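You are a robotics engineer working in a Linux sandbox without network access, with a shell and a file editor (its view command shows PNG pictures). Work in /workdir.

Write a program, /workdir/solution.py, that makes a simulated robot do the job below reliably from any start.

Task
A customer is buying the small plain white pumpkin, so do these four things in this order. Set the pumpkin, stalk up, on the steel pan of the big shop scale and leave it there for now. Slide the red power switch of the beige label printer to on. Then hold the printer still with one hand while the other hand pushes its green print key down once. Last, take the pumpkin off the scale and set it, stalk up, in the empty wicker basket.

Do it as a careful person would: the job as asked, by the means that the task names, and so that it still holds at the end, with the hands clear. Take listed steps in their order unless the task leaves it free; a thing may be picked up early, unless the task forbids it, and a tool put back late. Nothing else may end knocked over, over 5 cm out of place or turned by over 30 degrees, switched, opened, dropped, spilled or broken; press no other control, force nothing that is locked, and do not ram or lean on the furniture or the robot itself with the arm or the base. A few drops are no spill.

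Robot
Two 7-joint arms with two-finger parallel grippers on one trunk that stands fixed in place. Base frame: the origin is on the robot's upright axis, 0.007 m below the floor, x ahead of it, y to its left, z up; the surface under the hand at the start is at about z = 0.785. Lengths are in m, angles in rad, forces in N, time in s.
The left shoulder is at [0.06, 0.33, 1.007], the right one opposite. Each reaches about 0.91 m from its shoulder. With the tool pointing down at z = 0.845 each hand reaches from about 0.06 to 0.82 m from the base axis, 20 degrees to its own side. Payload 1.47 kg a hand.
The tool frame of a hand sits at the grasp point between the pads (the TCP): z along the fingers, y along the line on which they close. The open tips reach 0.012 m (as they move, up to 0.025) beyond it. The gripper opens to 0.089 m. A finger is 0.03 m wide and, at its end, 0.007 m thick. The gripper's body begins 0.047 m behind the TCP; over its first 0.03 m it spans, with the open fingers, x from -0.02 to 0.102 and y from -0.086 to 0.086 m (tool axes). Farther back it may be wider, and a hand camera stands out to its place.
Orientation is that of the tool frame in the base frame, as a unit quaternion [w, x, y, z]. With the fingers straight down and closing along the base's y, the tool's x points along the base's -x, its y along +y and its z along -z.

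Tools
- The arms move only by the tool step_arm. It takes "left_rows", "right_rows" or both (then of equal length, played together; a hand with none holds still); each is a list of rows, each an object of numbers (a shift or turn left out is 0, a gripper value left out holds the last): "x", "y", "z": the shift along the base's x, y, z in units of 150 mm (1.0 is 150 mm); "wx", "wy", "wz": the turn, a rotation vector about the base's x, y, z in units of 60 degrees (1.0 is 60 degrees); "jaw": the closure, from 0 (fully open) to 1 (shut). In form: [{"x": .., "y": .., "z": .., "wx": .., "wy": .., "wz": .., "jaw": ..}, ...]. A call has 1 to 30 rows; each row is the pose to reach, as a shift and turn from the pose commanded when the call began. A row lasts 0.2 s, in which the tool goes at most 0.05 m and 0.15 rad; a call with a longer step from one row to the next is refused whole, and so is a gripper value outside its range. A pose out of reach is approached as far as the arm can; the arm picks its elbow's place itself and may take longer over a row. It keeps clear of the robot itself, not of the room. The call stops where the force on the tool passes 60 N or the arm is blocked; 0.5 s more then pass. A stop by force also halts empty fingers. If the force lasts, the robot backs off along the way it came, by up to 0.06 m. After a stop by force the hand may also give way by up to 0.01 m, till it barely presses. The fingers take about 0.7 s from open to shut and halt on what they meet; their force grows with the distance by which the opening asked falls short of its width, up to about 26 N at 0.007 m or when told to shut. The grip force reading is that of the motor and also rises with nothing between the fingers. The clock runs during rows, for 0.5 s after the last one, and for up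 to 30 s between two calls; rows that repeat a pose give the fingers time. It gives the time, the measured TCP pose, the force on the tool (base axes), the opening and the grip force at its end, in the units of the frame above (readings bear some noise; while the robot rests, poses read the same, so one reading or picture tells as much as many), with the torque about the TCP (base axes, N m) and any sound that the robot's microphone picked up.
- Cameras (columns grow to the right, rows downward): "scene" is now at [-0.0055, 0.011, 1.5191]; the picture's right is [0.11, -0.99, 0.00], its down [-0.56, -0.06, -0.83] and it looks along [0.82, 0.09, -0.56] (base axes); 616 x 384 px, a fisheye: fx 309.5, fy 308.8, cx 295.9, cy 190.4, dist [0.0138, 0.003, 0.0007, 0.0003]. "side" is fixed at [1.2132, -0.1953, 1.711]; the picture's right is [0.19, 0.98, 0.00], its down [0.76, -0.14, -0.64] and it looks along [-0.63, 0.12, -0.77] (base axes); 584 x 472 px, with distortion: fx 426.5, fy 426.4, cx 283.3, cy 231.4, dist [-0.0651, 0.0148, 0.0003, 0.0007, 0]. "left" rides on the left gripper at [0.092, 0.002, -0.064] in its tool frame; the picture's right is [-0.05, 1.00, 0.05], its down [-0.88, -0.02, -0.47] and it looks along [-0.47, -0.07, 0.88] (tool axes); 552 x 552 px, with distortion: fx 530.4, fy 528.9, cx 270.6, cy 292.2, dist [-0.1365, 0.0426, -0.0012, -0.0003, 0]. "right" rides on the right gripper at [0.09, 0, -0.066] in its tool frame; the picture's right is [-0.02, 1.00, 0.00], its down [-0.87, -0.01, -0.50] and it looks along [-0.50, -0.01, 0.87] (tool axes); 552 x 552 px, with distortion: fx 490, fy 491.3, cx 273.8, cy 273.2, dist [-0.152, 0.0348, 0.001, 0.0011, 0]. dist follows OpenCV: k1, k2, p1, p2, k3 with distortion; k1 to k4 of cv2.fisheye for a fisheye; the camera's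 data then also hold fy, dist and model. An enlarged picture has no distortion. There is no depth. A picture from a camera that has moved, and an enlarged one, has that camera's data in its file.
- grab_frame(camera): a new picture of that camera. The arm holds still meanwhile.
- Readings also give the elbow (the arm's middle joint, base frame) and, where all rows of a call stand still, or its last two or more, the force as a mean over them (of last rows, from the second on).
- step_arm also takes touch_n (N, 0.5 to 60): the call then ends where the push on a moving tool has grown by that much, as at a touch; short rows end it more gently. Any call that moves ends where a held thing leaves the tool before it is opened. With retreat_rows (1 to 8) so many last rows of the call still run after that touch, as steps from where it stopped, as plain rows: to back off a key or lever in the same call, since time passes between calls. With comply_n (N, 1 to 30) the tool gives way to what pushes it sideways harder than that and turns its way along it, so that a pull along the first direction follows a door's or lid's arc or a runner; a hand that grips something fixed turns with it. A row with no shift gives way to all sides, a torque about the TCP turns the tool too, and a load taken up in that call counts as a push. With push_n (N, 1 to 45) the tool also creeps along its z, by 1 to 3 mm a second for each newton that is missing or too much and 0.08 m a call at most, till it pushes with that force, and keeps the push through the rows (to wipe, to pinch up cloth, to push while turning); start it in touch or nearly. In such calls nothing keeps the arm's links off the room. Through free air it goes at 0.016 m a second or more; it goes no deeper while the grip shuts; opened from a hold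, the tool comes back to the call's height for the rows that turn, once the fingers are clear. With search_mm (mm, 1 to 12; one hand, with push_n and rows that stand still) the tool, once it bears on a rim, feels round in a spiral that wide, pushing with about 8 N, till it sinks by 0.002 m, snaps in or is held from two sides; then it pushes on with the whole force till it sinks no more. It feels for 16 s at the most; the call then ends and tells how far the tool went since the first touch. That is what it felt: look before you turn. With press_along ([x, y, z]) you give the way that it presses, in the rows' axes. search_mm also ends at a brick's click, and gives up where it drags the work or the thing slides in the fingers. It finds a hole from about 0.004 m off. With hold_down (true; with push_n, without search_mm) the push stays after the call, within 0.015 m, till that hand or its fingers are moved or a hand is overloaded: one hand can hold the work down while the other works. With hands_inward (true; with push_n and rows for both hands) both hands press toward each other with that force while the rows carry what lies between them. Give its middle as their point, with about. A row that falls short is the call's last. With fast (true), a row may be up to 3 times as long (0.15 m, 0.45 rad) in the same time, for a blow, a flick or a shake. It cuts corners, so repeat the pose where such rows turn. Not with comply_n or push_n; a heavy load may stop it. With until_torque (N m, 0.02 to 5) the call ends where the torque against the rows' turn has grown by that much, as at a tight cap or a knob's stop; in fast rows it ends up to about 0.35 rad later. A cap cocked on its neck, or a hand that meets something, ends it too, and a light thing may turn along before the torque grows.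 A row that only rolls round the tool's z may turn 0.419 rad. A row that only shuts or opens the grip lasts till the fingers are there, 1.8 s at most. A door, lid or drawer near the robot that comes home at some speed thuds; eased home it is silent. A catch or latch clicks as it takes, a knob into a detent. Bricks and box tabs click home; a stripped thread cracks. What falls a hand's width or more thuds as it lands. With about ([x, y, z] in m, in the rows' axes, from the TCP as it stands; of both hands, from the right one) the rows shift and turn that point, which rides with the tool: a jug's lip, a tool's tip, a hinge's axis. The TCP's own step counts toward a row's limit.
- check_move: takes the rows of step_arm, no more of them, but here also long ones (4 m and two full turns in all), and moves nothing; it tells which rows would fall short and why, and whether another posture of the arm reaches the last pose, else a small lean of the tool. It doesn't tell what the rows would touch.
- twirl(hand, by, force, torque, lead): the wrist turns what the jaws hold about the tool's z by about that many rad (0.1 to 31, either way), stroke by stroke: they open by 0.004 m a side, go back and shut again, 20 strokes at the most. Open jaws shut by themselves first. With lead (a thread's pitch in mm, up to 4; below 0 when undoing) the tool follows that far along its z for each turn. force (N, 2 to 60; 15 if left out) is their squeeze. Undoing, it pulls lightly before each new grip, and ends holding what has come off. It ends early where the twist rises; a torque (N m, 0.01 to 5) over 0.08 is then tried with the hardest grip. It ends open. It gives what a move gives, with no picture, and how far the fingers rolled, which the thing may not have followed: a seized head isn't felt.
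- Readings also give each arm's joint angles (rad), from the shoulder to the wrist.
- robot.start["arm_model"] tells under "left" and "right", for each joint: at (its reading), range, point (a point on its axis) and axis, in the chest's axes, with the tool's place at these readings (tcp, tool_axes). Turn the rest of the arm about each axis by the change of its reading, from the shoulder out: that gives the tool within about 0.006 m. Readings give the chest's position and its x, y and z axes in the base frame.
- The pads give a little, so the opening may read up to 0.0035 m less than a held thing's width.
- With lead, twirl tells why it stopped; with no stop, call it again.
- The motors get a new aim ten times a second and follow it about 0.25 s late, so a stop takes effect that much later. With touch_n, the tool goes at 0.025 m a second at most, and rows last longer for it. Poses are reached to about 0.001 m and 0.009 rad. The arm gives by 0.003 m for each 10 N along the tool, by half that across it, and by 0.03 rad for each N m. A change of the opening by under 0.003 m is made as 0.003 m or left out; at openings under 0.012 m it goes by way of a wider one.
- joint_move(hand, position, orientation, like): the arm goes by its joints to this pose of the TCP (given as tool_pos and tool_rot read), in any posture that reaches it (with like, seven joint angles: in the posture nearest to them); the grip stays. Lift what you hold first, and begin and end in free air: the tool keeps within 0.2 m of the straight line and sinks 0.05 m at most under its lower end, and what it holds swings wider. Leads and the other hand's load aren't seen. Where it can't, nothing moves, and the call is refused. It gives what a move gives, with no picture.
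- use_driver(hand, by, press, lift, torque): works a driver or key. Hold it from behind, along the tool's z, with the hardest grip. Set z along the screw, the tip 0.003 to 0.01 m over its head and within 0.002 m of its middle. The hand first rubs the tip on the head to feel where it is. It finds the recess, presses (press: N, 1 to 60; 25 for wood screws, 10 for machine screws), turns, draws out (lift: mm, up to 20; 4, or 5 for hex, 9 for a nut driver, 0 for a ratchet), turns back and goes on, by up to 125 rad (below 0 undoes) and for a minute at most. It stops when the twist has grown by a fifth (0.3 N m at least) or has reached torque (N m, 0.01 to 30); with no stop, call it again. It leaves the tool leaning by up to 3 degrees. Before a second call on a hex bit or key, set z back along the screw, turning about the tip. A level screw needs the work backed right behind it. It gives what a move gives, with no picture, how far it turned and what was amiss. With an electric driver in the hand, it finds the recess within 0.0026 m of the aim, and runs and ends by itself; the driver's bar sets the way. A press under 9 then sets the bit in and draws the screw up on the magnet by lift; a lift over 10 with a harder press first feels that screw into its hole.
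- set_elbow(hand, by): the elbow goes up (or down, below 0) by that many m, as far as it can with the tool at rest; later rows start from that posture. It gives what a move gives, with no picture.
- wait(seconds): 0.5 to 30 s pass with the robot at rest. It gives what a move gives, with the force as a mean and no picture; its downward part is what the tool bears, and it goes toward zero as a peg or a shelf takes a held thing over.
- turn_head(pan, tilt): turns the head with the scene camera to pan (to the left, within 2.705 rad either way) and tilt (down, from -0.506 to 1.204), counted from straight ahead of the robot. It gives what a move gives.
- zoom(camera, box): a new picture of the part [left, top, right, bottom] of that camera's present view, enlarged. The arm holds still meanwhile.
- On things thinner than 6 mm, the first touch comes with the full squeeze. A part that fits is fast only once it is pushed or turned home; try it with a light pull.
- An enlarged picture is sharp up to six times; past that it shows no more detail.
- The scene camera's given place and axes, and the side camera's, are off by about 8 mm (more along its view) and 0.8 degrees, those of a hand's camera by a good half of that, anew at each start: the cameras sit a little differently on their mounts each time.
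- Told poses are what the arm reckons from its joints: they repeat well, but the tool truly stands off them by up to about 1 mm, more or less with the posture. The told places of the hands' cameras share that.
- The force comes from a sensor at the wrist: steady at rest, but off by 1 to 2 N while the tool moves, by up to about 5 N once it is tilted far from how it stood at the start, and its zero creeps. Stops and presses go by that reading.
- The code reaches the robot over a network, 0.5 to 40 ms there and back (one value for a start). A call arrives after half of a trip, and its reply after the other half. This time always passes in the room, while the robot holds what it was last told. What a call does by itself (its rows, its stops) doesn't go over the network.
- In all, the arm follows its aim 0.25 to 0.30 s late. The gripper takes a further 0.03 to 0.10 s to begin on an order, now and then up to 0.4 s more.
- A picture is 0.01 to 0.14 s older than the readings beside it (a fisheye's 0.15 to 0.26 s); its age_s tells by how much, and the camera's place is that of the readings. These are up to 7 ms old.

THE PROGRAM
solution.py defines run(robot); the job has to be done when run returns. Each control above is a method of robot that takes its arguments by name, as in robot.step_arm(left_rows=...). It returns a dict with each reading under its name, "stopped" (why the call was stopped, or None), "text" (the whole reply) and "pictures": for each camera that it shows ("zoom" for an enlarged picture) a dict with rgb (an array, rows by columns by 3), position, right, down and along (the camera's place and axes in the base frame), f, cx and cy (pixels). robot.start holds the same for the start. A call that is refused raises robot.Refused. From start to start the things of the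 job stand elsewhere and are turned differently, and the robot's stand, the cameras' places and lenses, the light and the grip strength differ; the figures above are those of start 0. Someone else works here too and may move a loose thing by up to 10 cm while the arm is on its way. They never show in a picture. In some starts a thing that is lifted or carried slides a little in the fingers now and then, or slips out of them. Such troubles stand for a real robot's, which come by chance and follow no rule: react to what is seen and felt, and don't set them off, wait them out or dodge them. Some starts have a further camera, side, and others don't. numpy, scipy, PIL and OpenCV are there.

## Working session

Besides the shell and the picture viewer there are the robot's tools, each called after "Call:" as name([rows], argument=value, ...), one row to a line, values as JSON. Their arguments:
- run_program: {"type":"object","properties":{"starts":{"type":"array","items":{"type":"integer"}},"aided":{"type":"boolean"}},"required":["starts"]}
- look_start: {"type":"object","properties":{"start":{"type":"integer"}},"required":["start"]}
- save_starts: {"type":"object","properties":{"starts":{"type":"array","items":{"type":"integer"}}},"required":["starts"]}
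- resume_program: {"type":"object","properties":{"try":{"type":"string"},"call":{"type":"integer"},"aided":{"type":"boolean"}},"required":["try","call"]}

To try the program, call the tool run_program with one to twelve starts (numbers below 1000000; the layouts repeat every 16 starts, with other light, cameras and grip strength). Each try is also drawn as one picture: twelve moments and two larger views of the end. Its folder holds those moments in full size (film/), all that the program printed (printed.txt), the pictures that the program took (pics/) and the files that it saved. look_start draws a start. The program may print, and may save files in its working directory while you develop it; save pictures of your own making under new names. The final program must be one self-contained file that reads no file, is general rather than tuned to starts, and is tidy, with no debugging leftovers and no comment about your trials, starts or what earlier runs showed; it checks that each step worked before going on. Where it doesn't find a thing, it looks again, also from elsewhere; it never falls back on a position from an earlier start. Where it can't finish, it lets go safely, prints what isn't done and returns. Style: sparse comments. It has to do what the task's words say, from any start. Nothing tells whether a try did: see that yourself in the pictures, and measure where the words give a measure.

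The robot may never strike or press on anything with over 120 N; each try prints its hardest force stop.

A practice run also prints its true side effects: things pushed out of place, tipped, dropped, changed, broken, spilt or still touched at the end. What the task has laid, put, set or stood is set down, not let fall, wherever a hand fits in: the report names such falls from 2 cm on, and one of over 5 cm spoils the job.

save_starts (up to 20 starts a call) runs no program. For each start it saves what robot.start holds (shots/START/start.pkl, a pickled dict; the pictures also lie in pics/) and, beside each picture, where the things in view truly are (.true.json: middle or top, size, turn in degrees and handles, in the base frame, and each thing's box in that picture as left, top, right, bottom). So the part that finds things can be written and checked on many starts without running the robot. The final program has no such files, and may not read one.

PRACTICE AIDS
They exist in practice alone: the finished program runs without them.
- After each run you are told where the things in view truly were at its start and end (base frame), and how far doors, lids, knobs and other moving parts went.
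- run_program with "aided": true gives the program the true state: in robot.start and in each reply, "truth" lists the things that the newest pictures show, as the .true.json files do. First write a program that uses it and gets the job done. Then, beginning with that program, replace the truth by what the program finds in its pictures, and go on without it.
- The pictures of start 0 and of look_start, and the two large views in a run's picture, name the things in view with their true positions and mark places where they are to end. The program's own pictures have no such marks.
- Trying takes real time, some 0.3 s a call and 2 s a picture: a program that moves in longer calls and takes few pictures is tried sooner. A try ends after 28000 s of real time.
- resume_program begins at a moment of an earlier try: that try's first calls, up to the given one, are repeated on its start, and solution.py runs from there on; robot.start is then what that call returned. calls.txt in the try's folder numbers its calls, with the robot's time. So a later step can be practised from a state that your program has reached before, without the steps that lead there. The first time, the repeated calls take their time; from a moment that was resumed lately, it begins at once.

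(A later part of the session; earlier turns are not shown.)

View /workdir/dev/m.png

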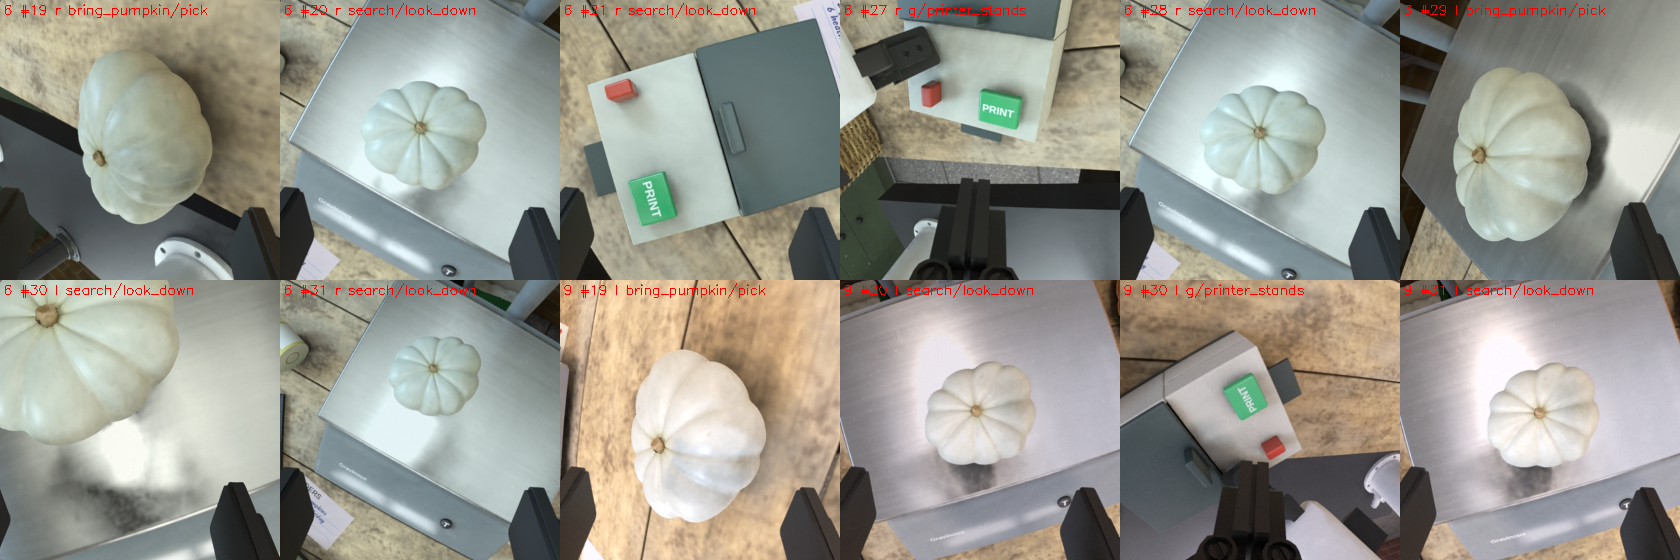

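```bash
cd /workdir && wc -l src/* && cat src/1_core.py
```

```text
  359 src/1_core.py
  135 src/2_survey.py
  191 src/3_things.py
  196 src/4_room.py
  320 src/5_job.py
 1201 total
"""Weigh the white pumpkin, switch the label printer on, print, and put the pumpkin in the basket."""
import itertools
from dataclasses import dataclass, replace
from functools import cache, cached_property, partial

import cv2
import numpy as np
from scipy import ndimage
from scipy.optimize import least_squares, minimize
from scipy.spatial import cKDTree
from scipy.spatial.transform import Rotation

UP = np.array([0.0, 0.0, 1.0])


class Trouble(Exception):
    """A step could not be done."""


# ---------------------------------------------------------------- geometry

def unit(v):
    return np.asarray(v, float) / np.linalg.norm(v)


def turn(vector):
    return cv2.Rodrigues(np.asarray(vector, float))[0]


def turn_between(start, end):
    return Rotation.from_matrix(end @ start.T).as_rotvec()


def yawed(angle):
    return turn([0, 0, angle])


def heading(v):
    return np.arctan2(v[..., 1], v[..., 0])


def wrap(angle):
    return (angle + np.pi) % (2 * np.pi) - np.pi


def at_height(p, z):
    return np.array([p[0], p[1], z])


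def apart(a, b):
    return float(np.hypot(a[0] - b[0], a[1] - b[1]))


def shortfall(value, least, ample):
    """A cost that grows from 0 at ample to 1 at least, and is infinite below."""
    return np.where(value < least, np.inf, (np.maximum(ample - value, 0) / (ample - least)) ** 2)


def moved(pose, by):
    return pose[0] + by, pose[1]


def backed(pose, distance):
    return moved(pose, -distance * pose[1][..., 2])


def pointing(azimuth, tilt):
    """Tool axes with the fingers tilted from straight down toward azimuth, the camera on that side."""
    return yawed(azimuth) @ turn([0, -tilt, 0]) @ np.diag([1.0, -1.0, -1.0])


def line(start, end, step, turn_step):
    """Evenly spaced poses after start, up to end."""
    shift, spin = end[0] - start[0], turn_between(start[1], end[1])
    n = int(np.ceil(max(1, np.linalg.norm(shift) / step, np.linalg.norm(spin) / turn_step) - 1e-6))
    return [(start[0] + shift * i / n, turn(spin * i / n) @ start[1]) for i in range(1, n + 1)]


def polyline(poses, step, turn_step):
    return [pose for a, b in zip(poses, poses[1:]) for pose in line(a, b, step, turn_step)]


# ---------------------------------------------------------------- arms

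def both_sides(balls):
    return balls + [(x, -y, z, r) for x, y, z, r in balls]


# The hand as balls (x, y, z, radius) in the tool frame.
PALM = both_sides([(0, .02, -.075, .03)]) + [
    (0, 0, -.11, .047), (0, 0, -.15, .047), (0, 0, -.19, .047), (0, 0, -.245, .055),
    (.098, 0, -.076, .028), (.065, 0, -.11, .015)]
OPEN_HAND = np.array(PALM + both_sides([
    (.008, .047, .005, .008), (-.008, .047, .005, .008), (0, .048, -.012, .014),
    (0, .056, -.033, .017), (0, .067, -.052, .019), (0, .045, -.08, .02)]))
SHUT_HAND = np.array(PALM + both_sides([(0, .017, -.03, .02), (0, .022, -.055, .022)])
                     + [(.007, 0, .016, .011), (-.007, 0, .016, .011), (0, 0, -.002, .018)])
SHUT_TIP = np.array([(x, y, .0245) for x in (-.015, .015) for y in (-.007, .007)])
OPEN_TIPS = np.array([(x, y, .0125) for x in (-.015, .015) for y in (-.0515, .0515)])


def placed(balls, pose):
    centres = pose[0][..., None, :] + balls[:, :3] @ np.swapaxes(pose[1], -1, -2)
    return np.concatenate([centres, balls[:, 3:] + 0 * centres[..., :1]], -1)


def gap_between(a, b):
    return float((np.linalg.norm(a[:, None, :3] - b[:, :3], axis=2) - a[:, None, 3] - b[:, 3]).min())


class Chain:
    """Kinematics of one arm."""

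    def __init__(self, model, chest):
        self.rest = np.array(model["at"])
        self.low, self.high = np.array(model["range"]).T + [[.04], [-.04]]
        self.points = np.array(model["point"]) + chest
        self.axes = np.array([unit(a) for a in model["axis"]])
        self.tcp = np.array(model["tcp"]) + chest
        self.tool = Rotation.from_matrix(np.array(model["tool_axes"]).T).as_matrix()
        self.shoulder, elbow, wrist = self.points[[0, 3, 5]]
        self.length = np.linalg.norm(elbow - self.shoulder) + np.linalg.norm(wrist - elbow)
        offset = (self.tcp - wrist) @ self.tool
        self.wrist_back, self.wrist_aside = offset[2], np.hypot(*offset[:2])

    def forward(self, q):
        rot, shift, points, axes = np.eye(3), np.zeros(3), np.empty((7, 3)), np.empty((7, 3))
        for i, angle in enumerate(q - self.rest):
            points[i], axes[i] = rot @ self.points[i] + shift, rot @ self.axes[i]
            rot = rot @ turn(self.axes[i] * angle)
            shift = points[i] - rot @ self.points[i]
        return rot @ self.tcp + shift, rot @ self.tool, points, axes

    def spare_reach(self, pose):
        z = pose[1][..., 2]
        v = pose[0] - self.wrist_back * z - self.shoulder
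        return self.length - np.hypot((v * z).sum(-1), np.linalg.norm(np.cross(v, z), axis=-1) - self.wrist_aside)

    def bearing(self, pose):
        """The wrist's heading from the shoulder, and the hand's roll away from that."""
        out = heading(pose[0] - self.wrist_back * pose[1][..., 2] - self.shoulder)
        return out, wrap(out - heading(np.cross(UP, pose[1][..., 1])))

    def strain(self, pose):
        """How near a pose lies to the arm's limits."""
        spare, roll = self.spare_reach(pose), abs(self.bearing(pose)[1])
        return shortfall(spare, .012, .05) + shortfall(self.length - spare, .17, .23) + shortfall(-roll, -2.7, -1.5)

    def solve(self, pose, q, elbow_up=0.0):
        q = np.array(q, float)
        for i in range(50):
            p, rot, points, axes = self.forward(q)
            error = np.r_[pose[0] - p, .3 * cv2.Rodrigues(pose[1] @ rot.T)[0][:, 0]]
            jac = np.vstack([np.cross(axes, p - points).T, .3 * axes.T])
            inverse = jac.T @ np.linalg.inv(jac @ jac.T + 1e-4 * np.eye(6))
            wish = -np.eye(7)[2] * q[2] * elbow_up * (i < 35)
            change = inverse @ (error - jac @ wish) + wish
            q = np.clip(q + change * min(1, .4 / (abs(change).max() + 1e-9)), self.low, self.high)
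            if abs(change).max() < 3e-3:
                break
        return q if np.linalg.norm(error) < .002 else None

    def posture(self, pose):
        """Elbow-up joint angles for a pose, or None."""
        if self.spare_reach(pose) < .004:
            return None
        out, roll = np.multiply(self.bearing(pose), self.axes[0, 2])
        return self.solve(pose, [out, 0, 0, 1.8, 0, 1.3, roll], elbow_up=.5)

    def balls(self, q, hand):
        p, rot, points, _ = self.forward(q)
        limbs = np.vstack([np.linspace(points[0], points[3], 5), np.linspace(points[3], points[5], 7)])
        return np.vstack([placed(hand, (p, rot)), np.column_stack([limbs, np.full(12, .065)])])


class Arm:
    """One arm with its gripper and camera."""

    def __init__(self, robot, name, readings):
        self.robot, self.name, self.readings = robot, name, readings
        self.side = 1 if name == "left" else -1
        self.chain = Chain(readings["arm_model"][name], np.array(readings["chest position"]))
        p, rot = self.pose
        self.mount = np.zeros(6)
        self.views = []
        first = self.keep(readings["pictures"][name])
        self.lens_place, self.lens_axis = (first.place - p) @ rot, first.axes[:, 2] @ rot

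    def read(self, what):
        return np.array(self.readings[f"{self.name}_{what}"], float)

    @property
    def pose(self):
        return self.read("tool_pos"), Rotation.from_quat(np.roll(self.read("tool_rot"), -1)).as_matrix()

    @property
    def angles(self):
        return self.read("joint angles")

    @property
    def hand(self):
        return OPEN_HAND if self.read("width") > .02 else SHUT_HAND

    def play(self, rows, **options):
        self.readings.update(self.robot.step_arm(**{f"{self.name}_rows": rows}, **options))
        return self.readings["stopped"]

    def rows(self, poses):
        p, rot = self.pose
        steps = [np.r_[(pose[0] - p) / .15, turn_between(rot, pose[1]) / (np.pi / 3)] for pose in poses]
        return [dict(zip(("x", "y", "z", "wx", "wy", "wz"), step.tolist())) for step in steps]

    def move(self, *poses, step=.04, turn_step=.13, **options):
        """Go through the poses along straight lines; returns why it stopped, or None."""
        path = polyline([self.pose, *poses], step, turn_step)
        for i in range(0, len(path), 22):
            stopped = self.play(self.rows(polyline([self.pose, *path[i:i + 22]], .048, .145)[:30]), **options)
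            if stopped:
                return stopped
        return None

    def shift(self, by, **options):
        return self.move(moved(self.pose, by), **options)

    def go(self, *poses, **options):
        """Move through free air."""
        if self.move(*poses, **options) or self.distance_to(poses[-1]) > .01:
            raise Trouble(f"the {self.name} arm was held up on its way")

    def distance_to(self, pose):
        return np.linalg.norm(self.pose[0] - pose[0])

    def rest(self, counter):
        return np.array([.32, .68 * self.side, counter + TALLEST + .12]), pointing(.9 * self.side, .3)

    def swing(self, pose):
        """Go to a pose by the joints, ending with the elbow up."""
        q = self.chain.posture(pose)
        if q is None:
            raise Trouble(f"the {self.name} arm has no posture for a pose on its way")
        quaternion = np.roll(Rotation.from_matrix(pose[1]).as_quat(), 1)
        self.readings.update(self.robot.joint_move(
            hand=self.name, position=pose[0].tolist(), orientation=quaternion.tolist(), like=q.tolist()))
        if self.readings["stopped"]:
            raise Trouble(f"the {self.name} arm was stopped on its way")

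    def jaw(self, closure):
        self.play([{"jaw": closure}] * 2)
        return float(self.read("width"))

    def steady_force(self):
        self.play([{"z": 0.0}] * 4)
        return self.read("mean force")

    def look(self):
        self.readings.update(self.robot.wait(seconds=.5))
        return self.keep(self.robot.grab_frame(camera=self.name)["pictures"][self.name])

    def keep(self, picture):
        view, (p, rot), half = View(picture, self.mount), self.pose, float(self.read("width")) / 2
        tip = .03 - .29 * half
        finger = np.array([(x, half + y, z) for x in (-.02, .02)
                           for y, z in ((-.005, tip), (.013, tip), (-.005, -.045), (.04, -.045))])
        for side in (1, -1):
            view.hide(p + finger * [1, side, 1] @ rot.T)
        self.views.append(view)
        return view

    def viewing(self, eye, target, azimuth):
        """The tool pose that puts the camera at eye, looking at target."""
        rot = pointing(azimuth, .52)
        now, wanted = rot @ self.lens_axis, unit(np.subtract(target, eye))
        axis = np.cross(now, wanted)
        rot = turn(axis / np.sinc(np.arccos(np.clip(now @ wanted, -1, 1)) / np.pi)) @ rot
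        return np.asarray(eye) - rot @ self.lens_place, rot


# ---------------------------------------------------------------- pictures

class View:
    """A hand camera's picture, freed of distortion. mount is that camera's correction, shared by its views."""

    def __init__(self, picture, mount):
        self.mount = mount
        self.told_place = np.array(picture["position"], float)
        self.told_axes = np.column_stack([picture[k] for k in ("right", "down", "along")])
        lens = np.array([[picture["f"], 0, picture["cx"]],
                         [0, picture.get("fy", picture["f"]), picture["cy"]], [0, 0, 1]], float)
        border = 24
        self.lens = lens + [[0, 0, border], [0, 0, border], [0, 0, 0]]
        rows, columns = picture["rgb"].shape[:2]
        tools = cv2.fisheye if picture.get("model") == "fisheye" else cv2
        u, v = tools.initUndistortRectifyMap(lens, np.array(picture.get("dist", [0] * 5), float), np.eye(3),
                                             self.lens, (columns + 2 * border, rows + 2 * border), cv2.CV_32FC1)
        self.rgb = cv2.remap(np.asarray(picture["rgb"], np.uint8), u, v, cv2.INTER_CUBIC,
                             borderMode=cv2.BORDER_REPLICATE)
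        self.valid = np.uint8((u > 1) & (u < columns - 2) & (v > 1) & (v < rows - 2))

    @property
    def place(self):
        return self.told_place + self.told_axes @ self.mount[:3]

    @property
    def axes(self):
        return self.told_axes @ turn(self.mount[3:])

    def project(self, points):
        q = (np.asarray(points) - self.place) @ self.axes @ self.lens.T
        return q[..., :2] / np.maximum(q[..., 2:], 1e-3)

    def hide(self, points):
        cv2.fillConvexPoly(self.valid, cv2.convexHull(np.int32(self.project(points))), 0)

    def sample(self, image, points):
        """The values of image at points in space; zero where they are not in sight."""
        pixels = np.float32(self.project(points).reshape(-1, 2))
        count = len(pixels)
        pixels = np.resize(pixels, (count // 1000 + 1, 1000, 2))
        values = cv2.remap(image, pixels, None, cv2.INTER_LINEAR)
        values[cv2.remap(self.valid, pixels, None, cv2.INTER_NEAREST) == 0] = 0
        return values.reshape(-1, *image.shape[2:])[:count].reshape(np.shape(points)[:-1] + image.shape[2:])

    def rays(self, pixels):
        pixels = np.asarray(pixels, float)
        return np.concatenate([pixels, np.ones_like(pixels[..., :1])], -1) @ (self.axes @ np.linalg.inv(self.lens)).T

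    def on_plane(self, pixels, z):
        rays, place = self.rays(pixels), self.place
        return place + rays * (z - place[2]) / rays[..., 2:]

    def flatten(self, image, corner, cell, shape):
        """image as seen on the level plane through corner; rows run along x, columns along y."""
        plane = np.column_stack([[0, cell, 0], [cell, 0, 0], corner - self.place])
        return cv2.warpPerspective(image, self.lens @ self.axes.T @ plane, shape[::-1],
                                   flags=cv2.INTER_LINEAR | cv2.WARP_INVERSE_MAP)

    @cached_property
    def tones(self):
        """Log brightness, red against green, and yellow against blue."""
        r, g, b = cv2.split(np.log(cv2.GaussianBlur(np.float32(self.rgb), (0, 0), .8) + 12))
        return cv2.merge([(r + g + b) / 3, r - g, (r + g) / 2 - b])

    @cached_property
    def detail(self):
        """Fine structure with evened-out contrast."""
        light = self.tones[..., 0].copy()
        fine = light - cv2.GaussianBlur(light, (0, 0), 3)
        return fine / np.sqrt(cv2.GaussianBlur(fine * fine, (0, 0), 4) + .012 ** 2) * self.valid

    @cached_property
    def features(self):
        grey = cv2.cvtColor(self.rgb, cv2.COLOR_RGB2GRAY)
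        sift = cv2.SIFT_create(contrastThreshold=.012, enable_precise_upscale=True)
        points = sift.detect(grey, cv2.erode(self.valid, np.ones((9, 9))))
        strongest = {(int(k.pt[0] // 14), int(k.pt[1] // 14)): k for k in sorted(points, key=lambda k: k.response)}
        points, descriptors = sift.compute(grey, list(strongest.values()))
        return np.array([k.pt for k in points]), descriptors
```

```bash
cd /workdir && cat src/5_job.py
```

```text
# ---------------------------------------------------------------- the job

class Job:
    def __init__(self, robot):
        self.readings = dict(robot.start)
        self.arms = [Arm(robot, name, self.readings) for name in ("right", "left")]
        self.room, self.things = None, {}
        self.jammed = []

    def look_around(self):
        for _ in range(2):
            relief = survey(self.arms)
            if self.recognise(relief):
                return
        raise Trouble("not all things of the job are to be seen")

    def recognise(self, relief):
        counter, scale = relief.corner[2], find_scale(relief)
        printer = scale and find_printer(relief.views, counter, scale.size)
        basket = printer and find_basket(relief, printer.size)
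        pumpkins = basket and find_pumpkins(relief.views, counter, printer.size)
        if pumpkins:
            self.room = Room(relief, scale=scale, basket=basket, printer=printer, pumpkin=pumpkins[0])
            self.things = self.room.things
        return bool(pumpkins)

    # ---- getting about

    def other(self, arm):
        return self.arms[arm is self.arms[0]]

    def other_balls(self, arm):
        other = self.other(arm)
        return other.chain.balls(other.angles, other.hand)

    def travel(self, arm, pose):
        """Bring the empty hand to a pose; False if there is no way."""
        for margin in (.05, .025, .008):
            path = self.room.route(arm.chain, arm.pose, pose, arm.hand, margin, self.other_balls(arm))
            if path:
                for leg in (path[:1], path[1:], [pose]):
                    if len(leg) > 1 or arm.distance_to(leg[0]) > .002:
                        arm.go(*leg, step=.045 if len(leg) > 1 else .02)
                return True
        return False

    def park(self, arm):
        rest = arm.rest(self.room.counter)
        if arm.distance_to(rest) > .02 and not self.travel(arm, rest):
            arm.move((at_height(arm.pose[0], rest[0][2]), arm.pose[1]))
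            arm.swing(rest)

    def look_down(self, spot, height, arm=None):
        """A picture from straight above a spot, by the given arm or else the nearer one."""
        arms = [arm] if arm else sorted(self.arms, key=lambda a: apart(a.chain.shoulder, spot) + apart(a.pose[0], spot))
        for arm, rise, swivel in itertools.product(arms, (0, .06, -.05, .13, .2), (0, .7, -.7)):
            pose = arm.viewing(spot + (height + rise) * UP, spot, heading(spot - arm.chain.shoulder) + swivel)
            if arm.chain.spare_reach(pose) > .008 and self.room.clearance(placed(OPEN_HAND, pose)) > .03:
                self.park(self.other(arm))
                if self.travel(arm, pose):
                    if arm.hand is not OPEN_HAND:
                        arm.jaw(0)
                    return arm.look()
        return None

    def search(self, name, find, arm=None):
        """Find a thing anew from straight above it, looking farther round as need be."""
        last = self.things[name].foot
        spots = [(last, .27), (last, .45)] + [(last + aside, .45) for aside in ring(.2, 0, 6)]
        for spot, height in spots:
            for _ in range(3):
                view = self.look_down(spot, height, arm)
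                found = view and find(view)
                if not found:
                    break
                self.things[name] = found
                if apart(found.foot, spot) < .02 and height < .3:
                    return found, view
                spot, height = found.foot, .27
        raise Trouble(f"the {name} is not to be found")

    # ---- the pumpkin

    def inside(self, name, half, place, margin):
        return bool((abs(self.things[name].local(place)[:2]) < half - margin).all())

    def pumpkin_in(self, view):
        """The pumpkin in a view from above. Off the counter, its apparent size tells how high it stands."""
        known, counter = self.things["pumpkin"], self.room.counter
        for support in (known.foot[2], *(counter + np.arange(0, .12, .018))):
            found = best_of(find_pumpkins([view], support, known.size), 1.8)
            if found and abs(found.size / known.size - 1) < .06:
                middle = view.place + (found.at(WAIST) - view.place) * known.size / found.size
                foot = middle - known.size * WAIST
                if abs(foot[2] - counter) < .007 and support == counter:
                    return found
                return replace(found, foot=foot, size=known.size)
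        return None

    def placings(self, feet, centre, spread):
        """The pumpkin at each of these feet and turned every way; the nearer to centre, the better."""
        return [Thing(foot, yaw, self.things["pumpkin"].size, -(apart(foot, centre) / spread) ** 2)
                for foot in feet for yaw in np.arange(24) * np.pi / 12]

    def pan_site(self):
        scale = self.things["scale"]
        return self.placings(scale.at(grid((-.04, -.02, 0), np.linspace(-.07, .07, 5), PAN_TOP)), scale.foot, .09)

    def basket_site(self):
        basket = self.things["basket"]
        feet = basket.at(grid((-.025, 0, .025), np.linspace(-.06, .06, 5), BASKET_FLOOR))
        return self.placings(feet, basket.foot, .12)

    def counter_site(self):
        middle = self.things["scale"].foot * [.6, 0, 1]
        return self.placings(sorted(self.room.bare, key=partial(apart, middle))[:16], middle, .4)

    def carry_route(self, arm, grip, start, goal):
        rest = self.other(arm).rest(self.room.counter)
        parked = self.other(arm).chain.balls(self.other(arm).chain.posture(rest), OPEN_HAND)
        return self.room.route(arm.chain, start, moved(grip.on(goal), .035 * UP), grip.loaded, .03, parked, ["pumpkin"])

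    def plan(self, site, later_site):
        pumpkin = self.things["pumpkin"]
        grips = [Grip(pumpkin.size, *way) for way in itertools.product(WIDTHS, (1, -1), (0, 12, 20, 28, 36))]
        grips = [grip for grip in grips if grip.cost < np.inf]
        for grip in grips:
            grip.cost += 2 * sum(grip.lean <= lean + 4 + 10 * (lean < 10) for lean in self.jammed)
        for sites in ((site, later_site), (self.counter_site(), site)):
            for arm, grip, goal in transfers(self.room, self.arms, grips, pumpkin, *sites) if sites[0] else ():
                if self.carry_route(arm, grip, moved(grip.on(pumpkin), .035 * UP), goal):
                    self.park(self.other(arm))
                    if self.travel(arm, backed(grip.on(pumpkin), APPROACH)):
                        return arm, grip, goal
        raise Trouble("no hand can get at the pumpkin")

    def bring_pumpkin(self, arrived, site, later_site=None):
        carried = False
        for _ in range(9):
            pumpkin, _ = self.search("pumpkin", self.pumpkin_in)
            if carried and arrived(pumpkin.foot):
                return
            arm, grip, goal = self.plan(site(), later_site and later_site())
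            carried = self.pick(arm, grip) and self.carry(arm, grip, goal)
            if carried:
                self.set_down(arm, grip.on(goal)[0][2])
                self.things["pumpkin"] = goal
        raise Trouble("the pumpkin didn't get there")

    def pick(self, arm, grip):
        pumpkin = self.things["pumpkin"]
        pose = grip.on(pumpkin)
        arm.jaw(0)
        arm.move(backed(pose, .06), step=.005, touch_n=4)
        if stalk_in_place(arm.look(), pumpkin):
            if arm.move(pose, step=.003, touch_n=6):
                arm.move(backed(arm.pose, .0015))
            if arm.distance_to(pose) > .008:
                self.jammed.append(grip.lean)
            elif arm.jaw(1) > .07 * pumpkin.size:
                return True
        arm.jaw(0)
        arm.go(backed(pose, APPROACH), step=.01)
        return False

    def carry(self, arm, grip, goal):
        width = arm.read("width")
        stopped = arm.shift(.035 * UP, step=.007)
        path = [] if stopped else self.carry_route(arm, grip, arm.pose, goal)
        if path is None:
            raise Trouble("there is no way for the pumpkin")
        for leg in (path[:1], path[1:], [moved(grip.on(goal), .035 * UP)]):
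            stopped = stopped or arm.move(*leg, step=.02, turn_step=.12)
        if arm.read("width") < width - .02:
            self.things["pumpkin"] = replace(self.things["pumpkin"], foot=at_height(arm.pose[0], self.room.counter))
            arm.jaw(0)
            arm.move(backed(arm.pose, .05), step=.01)
            return False
        if stopped:
            raise Trouble("the pumpkin met something on its way")
        return True

    def set_down(self, arm, z):
        """Lower the load till it is borne, at a TCP height of about z, and let go."""
        hanging = arm.steady_force()[2]
        for _ in range(8):
            arm.move((at_height(arm.pose[0], z - .015), arm.pose[1]), step=.0012, touch_n=2)
            arm.shift(-.0015 * UP)
            if arm.steady_force()[2] - hanging > 1.2:
                break
        else:
            raise Trouble("nothing bears the pumpkin")
        arm.jaw(0)
        arm.move(backed(arm.pose, .04), step=.005)
        arm.move(backed(arm.pose, APPROACH - .04), step=.02)

    def weigh(self):
        self.bring_pumpkin(lambda foot: self.inside("scale", PAN_HALF, foot, .05), self.pan_site, self.basket_site)

    def pack(self):
        self.bring_pumpkin(lambda foot: self.inside("basket", BASKET_HALF, foot, .05), self.basket_site)

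    # ---- the printer

    def printer_in(self, view):
        known = self.things["printer"]
        return find_printer([view], self.room.counter, known.size, known)

    def printer_stands(self, arm):
        """Whether this arm's camera sees the printer where it was found."""
        printer = self.things["printer"]
        now = printer.fitted(partial(printer_score, arm.look(), .003), .001)
        return now.fit > .5 and apart(now.at(KEY), printer.at(KEY)) < .008

    def hold_printer(self, hold_spots, pushes, costs, stroke, force):
        """Press the printer down with one hand and bring the other near its push; None if the printer has moved."""
        printer = self.things["printer"]
        ways = two_handed(self.room, self.arms, printer.at(hold_spots), pushes, costs, stroke)
        for holder, hold, pusher, push in ways:
            self.park(pusher)
            holder.jaw(1)
            pusher.jaw(1)
            hover = moved(hold, .012 * UP)
            if self.travel(holder, backed(hover, APPROACH)):
                break
        else:
            raise Trouble("both hands can't get at the printer")
        if not self.printer_stands(holder):
            return None
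        if (not holder.move(hover, step=.005, touch_n=3) and holder.shift(-.02 * UP, step=.0012, touch_n=3)
                and abs(holder.pose[0][2] - hold[0][2]) < .006):
            self.bear_down(holder, force)
            if self.travel(pusher, backed(moved(push, stroke[0]), APPROACH)) and self.printer_stands(pusher):
                return holder, pusher, push
        self.lift_off(holder)
        return None

    def bear_down(self, arm, force):
        """Press straight down and stay so, giving way sideways so as not to shove."""
        aside = np.zeros(3)
        for push in (force / 2, force, force):
            arm.play(arm.rows([moved(arm.pose, aside)] * 6), push_n=push, press_along=[0, 0, -1], hold_down=True)
            aside = arm.read("force") * [.0003, .0003, 0]

    def lift_off(self, arm):
        arm.shift(.04 * UP, step=.006)
        arm.move(backed(arm.pose, APPROACH), step=.03)

    def switch_on(self):
        for force in (18, 18, 26, 34, 40, None):
            printer, view = self.search("printer", self.printer_in)
            if (switch_travel(view, printer) or 0) > .85:
                return
            way = yawed(printer.yaw)[:, 1]
            stroke = [-.006 * way, (SWITCH_STROKE * printer.size + .004) * way]
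            hands = force and self.hold_printer(grid(.011, (.02, .04), PRINTER_TOP),
                                                *sliding(finger_postures(printer.yaw), printer), stroke, force)
            if hands:
                holder, pusher, push = hands
                if not pusher.move(moved(push, stroke[0]), step=.005, touch_n=3):
                    self.slide(pusher, push, way, SWITCH_STROKE * printer.size, force)
                self.lift_off(pusher)
                self.lift_off(holder)
        raise Trouble("the switch doesn't go to on")

    def slide(self, arm, touch, way, stroke, force):
        """Push till the switch has gone its stroke and stands firm, or till it takes more than force."""
        idle, push = arm.steady_force(), 0
        arm.move(touch, step=.002)
        for _ in range(26):
            before = arm.pose[0]
            stopped = arm.shift(.002 * way)
            push, gone = (idle - arm.read("force")) @ way, (arm.pose[0] - touch[0]) @ way
            firm = (arm.pose[0] - before) @ way < .0012 and push > 5
            if stopped or push > force or gone > stroke + (-.001 if firm else .004):
                break
        arm.shift(-(.004 + .0006 * max(push, 0)) * way, step=.003)

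    def print_label(self):
        forces = [7, 15, 28]
        for _ in range(6):
            printer, _ = self.search("printer", self.printer_in)
            stroke = [.008 * UP, -.005 * UP]
            hands = self.hold_printer(grid(.011, (-.02, -.04), PRINTER_TOP),
                                      *pressing(finger_postures(printer.yaw), printer.at(KEY)), stroke, 14)
            if not hands:
                continue
            holder, pusher, push = hands
            pressed = (not pusher.move(moved(push, stroke[0]), step=.005, touch_n=3)
                       and self.press(pusher, forces.pop(0)))
            self.lift_off(pusher)
            self.lift_off(holder)
            if pressed:
                return
            if not forces:
                break
        raise Trouble("the print key doesn't go down")

    def press(self, arm, force):
        depths = np.r_[np.linspace(.0015, .016 + force / 1500, 18), .01, 0]
        arm.play(arm.rows([moved(arm.pose, -depth * UP) for depth in depths]), touch_n=force, retreat_rows=2)
        return "click" in self.readings["text"]

    def stand_clear(self):
        for arm in self.arms:
            self.park(arm)


def run(robot):
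    job = Job(robot)
    steps = [("finding the things", job.look_around), ("setting the pumpkin on the scale", job.weigh),
             ("switching the printer on", job.switch_on), ("pushing the print key", job.print_label),
             ("setting the pumpkin in the basket", job.pack), ("taking the hands clear", job.stand_clear)]
    for i, (_, step) in enumerate(steps):
        try:
            step()
        except (Trouble, robot.Refused) as trouble:
            print(f"Stopped: {trouble}. Not done: {', '.join(name for name, _ in steps[i:])}.")
            return
    print("Done.")
```

```bash
cd /workdir && cat src/4_room.py
```

```text
# ---------------------------------------------------------------- planning

def walls(inner, outer, bottom, top):
    (a, b), (c, d) = inner, outer
    return [((x0, y0, bottom), (x1, y1, top))
            for x0, x1, y0, y1 in ((a, c, -d, d), (-c, -a, -d, d), (-c, c, b, d), (-c, c, -d, -b))]


# The known things as boxes (low corner, high corner) at size 1.
BOXES = {
    "counter": [((-2, -2, -1), (2, 2, 0))],
    "scale": [((-.198, -.155, 0), (.13, .155, .072)), ((-.125, -.155, 0), (.13, .155, PAN_TOP)),
              ((.11, -.12, 0), (.25, .12, .5))],
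    "basket": walls((.097, .142), (.12, .165), 0, .06) + walls((.105, .151), (.128, .172), .06, .123),
    "printer": [((-.103, -.061, 0), (.07, .061, PRINTER_TOP)), ((-.103, -.061, 0), (-.008, .061, .083)),
                ((-.026, -.018, 0), (-.014, .018, .098)), ((.07, -.02, 0), (.1, .02, .05)),
                ((.031, .0135, 0), (.057, .046, KEY[2])), ((.033, -.05, 0), (.055, -.023, SWITCH[2]))],
    "pumpkin": [((-.045, -.05, 0), (.045, .053, .068))]}


class Room:
    """The things of the job, and everything else that the hands must keep clear of."""

    def __init__(self, relief, **things):
        self.things = dict(things, counter=Thing(relief.corner * UP))
        self.corner, self.voxel, self.counter = relief.corner, 2 * relief.CELL, relief.corner[2]
        top = relief.skyline()
        height = top[..., 2] - self.counter
        self.bare = (top * [1, 1, 0] + self.counter * UP)[::12, ::12][
            ndimage.minimum_filter(abs(height) < .006, 37, mode="constant")[::12, ::12]]
        beside = np.inf
        for name, thing in things.items():
            local = thing.local(top)[..., :2]
            low, high = np.min(BOXES[name], (0, 1))[:2], np.max(BOXES[name], (0, 1))[:2]
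            beside = np.minimum(beside, np.linalg.norm(local - np.clip(local, low, high), axis=2))
        height[beside < .018] = 0
        height = np.where(beside < .05, ndimage.grey_opening(height, 7), ndimage.grey_opening(height, 3))
        tall = ndimage.maximum_filter(ndimage.grey_opening(height * (height > .16), 5), 5)
        height = np.maximum(height, tall)[::2, ::2]
        levels = np.arange(80) * self.voxel
        self.free = ndimage.distance_transform_edt((levels > height[..., None]) | (height[..., None] < .012))

    def clearance(self, balls, above=-np.inf, ignoring=()):
        """The least gap around each set of balls; what reaches no higher than above doesn't count."""
        centres = balls[..., :3]
        cells = np.moveaxis((centres - self.corner) / self.voxel, -1, 0)
        gap = ndimage.map_coordinates(self.free, cells, order=1, mode="nearest") * self.voxel
        for name, thing in self.things.items():
            local = thing.local(centres)
            for low, high in BOXES[name] if name not in ignoring else ():
                if thing.at(high)[2] > above:
                    gap = np.minimum(gap, thing.size * np.linalg.norm(local - np.clip(local, low, high), axis=-1))
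        return (gap - balls[..., 3]).min(-1)

    def route(self, chain, start, end, hand, margin, other, ignoring=()):
        """Poses from above start to above end that keep margin from the room and clear of the other arm."""
        spin = np.subtract(*chain.bearing(end)) - np.subtract(*chain.bearing(start))
        tip, shift = turn_between(start[1], yawed(-spin) @ end[1]), end[0] - start[0]
        shares = np.linspace(0, 1, 4 + int(max(np.linalg.norm(shift) / .03, abs(spin) / .11)))
        rots = np.array([yawed(share * spin) @ turn(share * tip) @ start[1] for share in shares])
        rises, paths = np.arange(0, .45, .01), []
        for bow in (0, .07, -.07, .14, -.14, .22, -.22):
            aside = bow * yawed(heading(shift))[:, 1]
            places = start[0] + np.outer(shares, shift) + np.outer(4 * shares * (1 - shares), aside)
            balls = placed(hand, (places + rises[:, None, None] * UP, rots))
            clear = self.clearance(balls, ignoring=ignoring) > margin
            if clear[-1].all():
                z = places[:, 2] + ndimage.maximum_filter1d(rises[np.argmax(clear, 0)], 3)
                places[:, 2] = np.minimum(np.maximum.accumulate(z), np.maximum.accumulate(z[::-1])[::-1])
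                paths.append((abs(bow) + places[:, 2].max() + places[:, 2].mean(), list(zip(places, rots))))
        for _, path in sorted(paths, key=lambda item: item[0]):
            if all(self.admits(chain, pose, hand, other) for pose in [end] + path[::-1]):
                return path
        return None

    def admits(self, chain, pose, hand, other):
        q = chain.posture(pose)
        if q is None:
            return False
        balls = chain.balls(q, hand)
        return gap_between(balls, other) > .01 and self.clearance(balls[-5:]) > .01


# A wide pumpkin fits the jaws only with their line leaning: its width at size 1 for each lean.
JAW_SPAN = .0888
WIDTHS = {-20: .087, -10: .0866, 0: .0863, 10: .0861, 20: .0854, 25: .0845, 30: .0825, 35: .0815, 40: .0805}
GRASP_CENTRE = np.array([-.0006, .002, .0325])
APPROACH = .09


class Grip:
    """A way to hold the pumpkin: the lean of the jaws' line, the side that the hand comes from, and its tilt."""

    def __init__(self, size, lean, side, tilt):
        self.lean = lean
        axes = yawed(np.interp(lean, (10, 30), (0, .14))) @ turn([0, -np.radians(lean), 0])
        self.rot = axes @ pointing(side * np.pi / 2, np.radians(tilt))
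        lowest = (size * GRASP_CENTRE + OPEN_TIPS @ self.rot.T)[:, 2].min()
        self.offset = size * GRASP_CENTRE + axes[:, 2] * max(0, (.003 - lowest) / axes[2, 2])
        play = JAW_SPAN - size * WIDTHS[lean]
        self.cost = 8 * shortfall(play, -.001, .003) + (lean / 35) ** 2 + .3 * ((tilt - 20) / 20) ** 2
        self.swept = np.vstack([placed(OPEN_HAND, backed((np.zeros(3), np.eye(3)), distance))
                                for distance in np.linspace(0, APPROACH, 4)])
        body = (size * ring(.018, .033, 6) - self.offset) @ self.rot
        self.loaded = np.vstack([OPEN_HAND, np.column_stack([body, np.full(6, .034 * size)])])

    def pose(self, foot, rot):
        return foot + rot @ self.offset, rot @ self.rot

    def on(self, pumpkin):
        return self.pose(pumpkin.foot, yawed(pumpkin.yaw))


def handling_costs(room, arms, grips, placings):
    """For each arm, grip and placing of the pumpkin: how awkward it is to take or leave it there."""
    feet, rots = np.array([p.foot for p in placings]), np.array([yawed(p.yaw) for p in placings])
    costs = np.zeros((len(arms), len(grips), len(placings)))
    for i, grip in enumerate(grips):
        pose = grip.pose(feet, rots)
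        costs[:, i] = [np.max([arm.chain.strain(p) for p in (pose, moved(pose, .05 * UP), backed(pose, APPROACH))], 0)
                       for arm in arms]
        near = np.isfinite(costs[:, i]).any(0)
        gap = room.clearance(placed(grip.swept, (pose[0][near], pose[1][near])), feet[0, 2] + .012, ["pumpkin"])
        costs[:, i, near] += 3 * shortfall(gap, -.002, .025)
    return costs


def transfers(room, arms, grips, pumpkin, site, later_site=None):
    """Ways (arm, grip, placing) to bring the pumpkin to a site, the best first."""
    own = np.array([grip.cost for grip in grips])[:, None]
    there = handling_costs(room, arms, grips, site)
    total = handling_costs(room, arms, grips, [pumpkin]) + own + there - [p.fit for p in site]
    if later_site:
        onward = (handling_costs(room, arms, grips, later_site) - [p.fit for p in later_site]).min(2, keepdims=True)
        total += np.minimum((there + own + onward).min((0, 1)), 30)
    for _ in range(40):
        a, g, p = np.unravel_index(np.argmin(total), total.shape)
        if np.isinf(total[a, g, p]):
            return
        total[a, g] = np.inf
        yield arms[a], grips[g], site[p]


def fingertip(rot, direction):
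    """The part of the shut fingers' end that leads in a direction, from the TCP."""
    corners = SHUT_TIP @ np.swapaxes(rot, -1, -2)
    weights = np.exp(corners @ direction / .001)[..., None]
    return (weights * corners).sum(-2) / weights.sum(-2)


def finger_postures(yaw):
    return np.array([yawed(yaw + azimuth) @ turn([0, -tilt, 0]) @ pointing(roll, 0)
                     for azimuth in np.arange(12) * np.pi / 6 for tilt in (.15, .35, .55, .75)
                     for roll in np.arange(8) * np.pi / 4])


def pressing(rots, spot):
    """Poses that put the shut fingers down on a spot, and their costs."""
    return (spot - fingertip(rots, -UP), rots), rots[:, 2, 1] ** 2 + 1 - rots[:, 2, 2] ** 2


def sliding(rots, printer):
    """Poses that put the shut fingers against the off side of the switch, and their costs."""
    way = yawed(printer.yaw)[:, 1]
    lead, sole = fingertip(rots, way), (SHUT_TIP @ rots[:, 2].T).min(0)
    places = printer.at((SWITCH[0], SWITCH[1] - .0055, PRINTER_TOP)) + np.column_stack([-lead[:, :2], .005 - sole])
    fits = (lead[:, 2] - sole < .007) & (rots[..., 2] @ way > -.01)
    askew = 2 * (rots[..., 0] @ way) * (rots[..., 1] @ way)
    return (places, rots), np.where(fits, 2 * askew ** 2 + 1 - rots[:, 2, 2] ** 2, np.inf)


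def two_handed(room, arms, hold_spots, pushes, push_costs, stroke):
    """Ways (holder, its pose, pusher, its pose) to hold the printer down while working it, the best first."""
    def usable(arm, poses, costs, shifts):
        balls = np.concatenate([placed(SHUT_HAND, moved(poses, shift)) for shift in shifts], 1)
        costs = (costs + arm.chain.strain(poses) + arm.chain.strain(backed(poses, APPROACH))
                 + shortfall(room.clearance(balls, ignoring=["printer"]), .01, .04)
                 + shortfall(room.clearance(placed(SHUT_HAND[:-3], poses)), .004, .012)
                 + shortfall(-(poses[1] @ arm.lens_axis)[:, 2], .6, .8))
        return [(costs[i], (poses[0][i], poses[1][i]), balls[i]) for i in np.argsort(costs)[:120] if costs[i] < 9]

    pairs = []
    for (holder, pusher), spot in itertools.product((arms, arms[::-1]), hold_spots):
        holds = usable(holder, *pressing(pushes[1], spot), [0])
        for (a, hold, held), (b, push, swept) in itertools.product(holds, usable(pusher, pushes, push_costs, stroke)):
            spread = holder.side * (backed(hold, .27)[0] - backed(push, .27)[0])[1]
            if spread > .08:
                cost = a + b + shortfall(spread, .08, .25) + 3 * shortfall(gap_between(held, swept), .012, .035)
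                pairs.append((cost, holder, hold, pusher, push))
    for cost, holder, hold, pusher, push in sorted(pairs, key=lambda pair: pair[0])[:200]:
        q = holder.chain.posture(hold)
        if cost < np.inf and q is not None and room.admits(pusher.chain, push, SHUT_HAND,
                                                           holder.chain.balls(q, SHUT_HAND)):
            yield holder, hold, pusher, push
```

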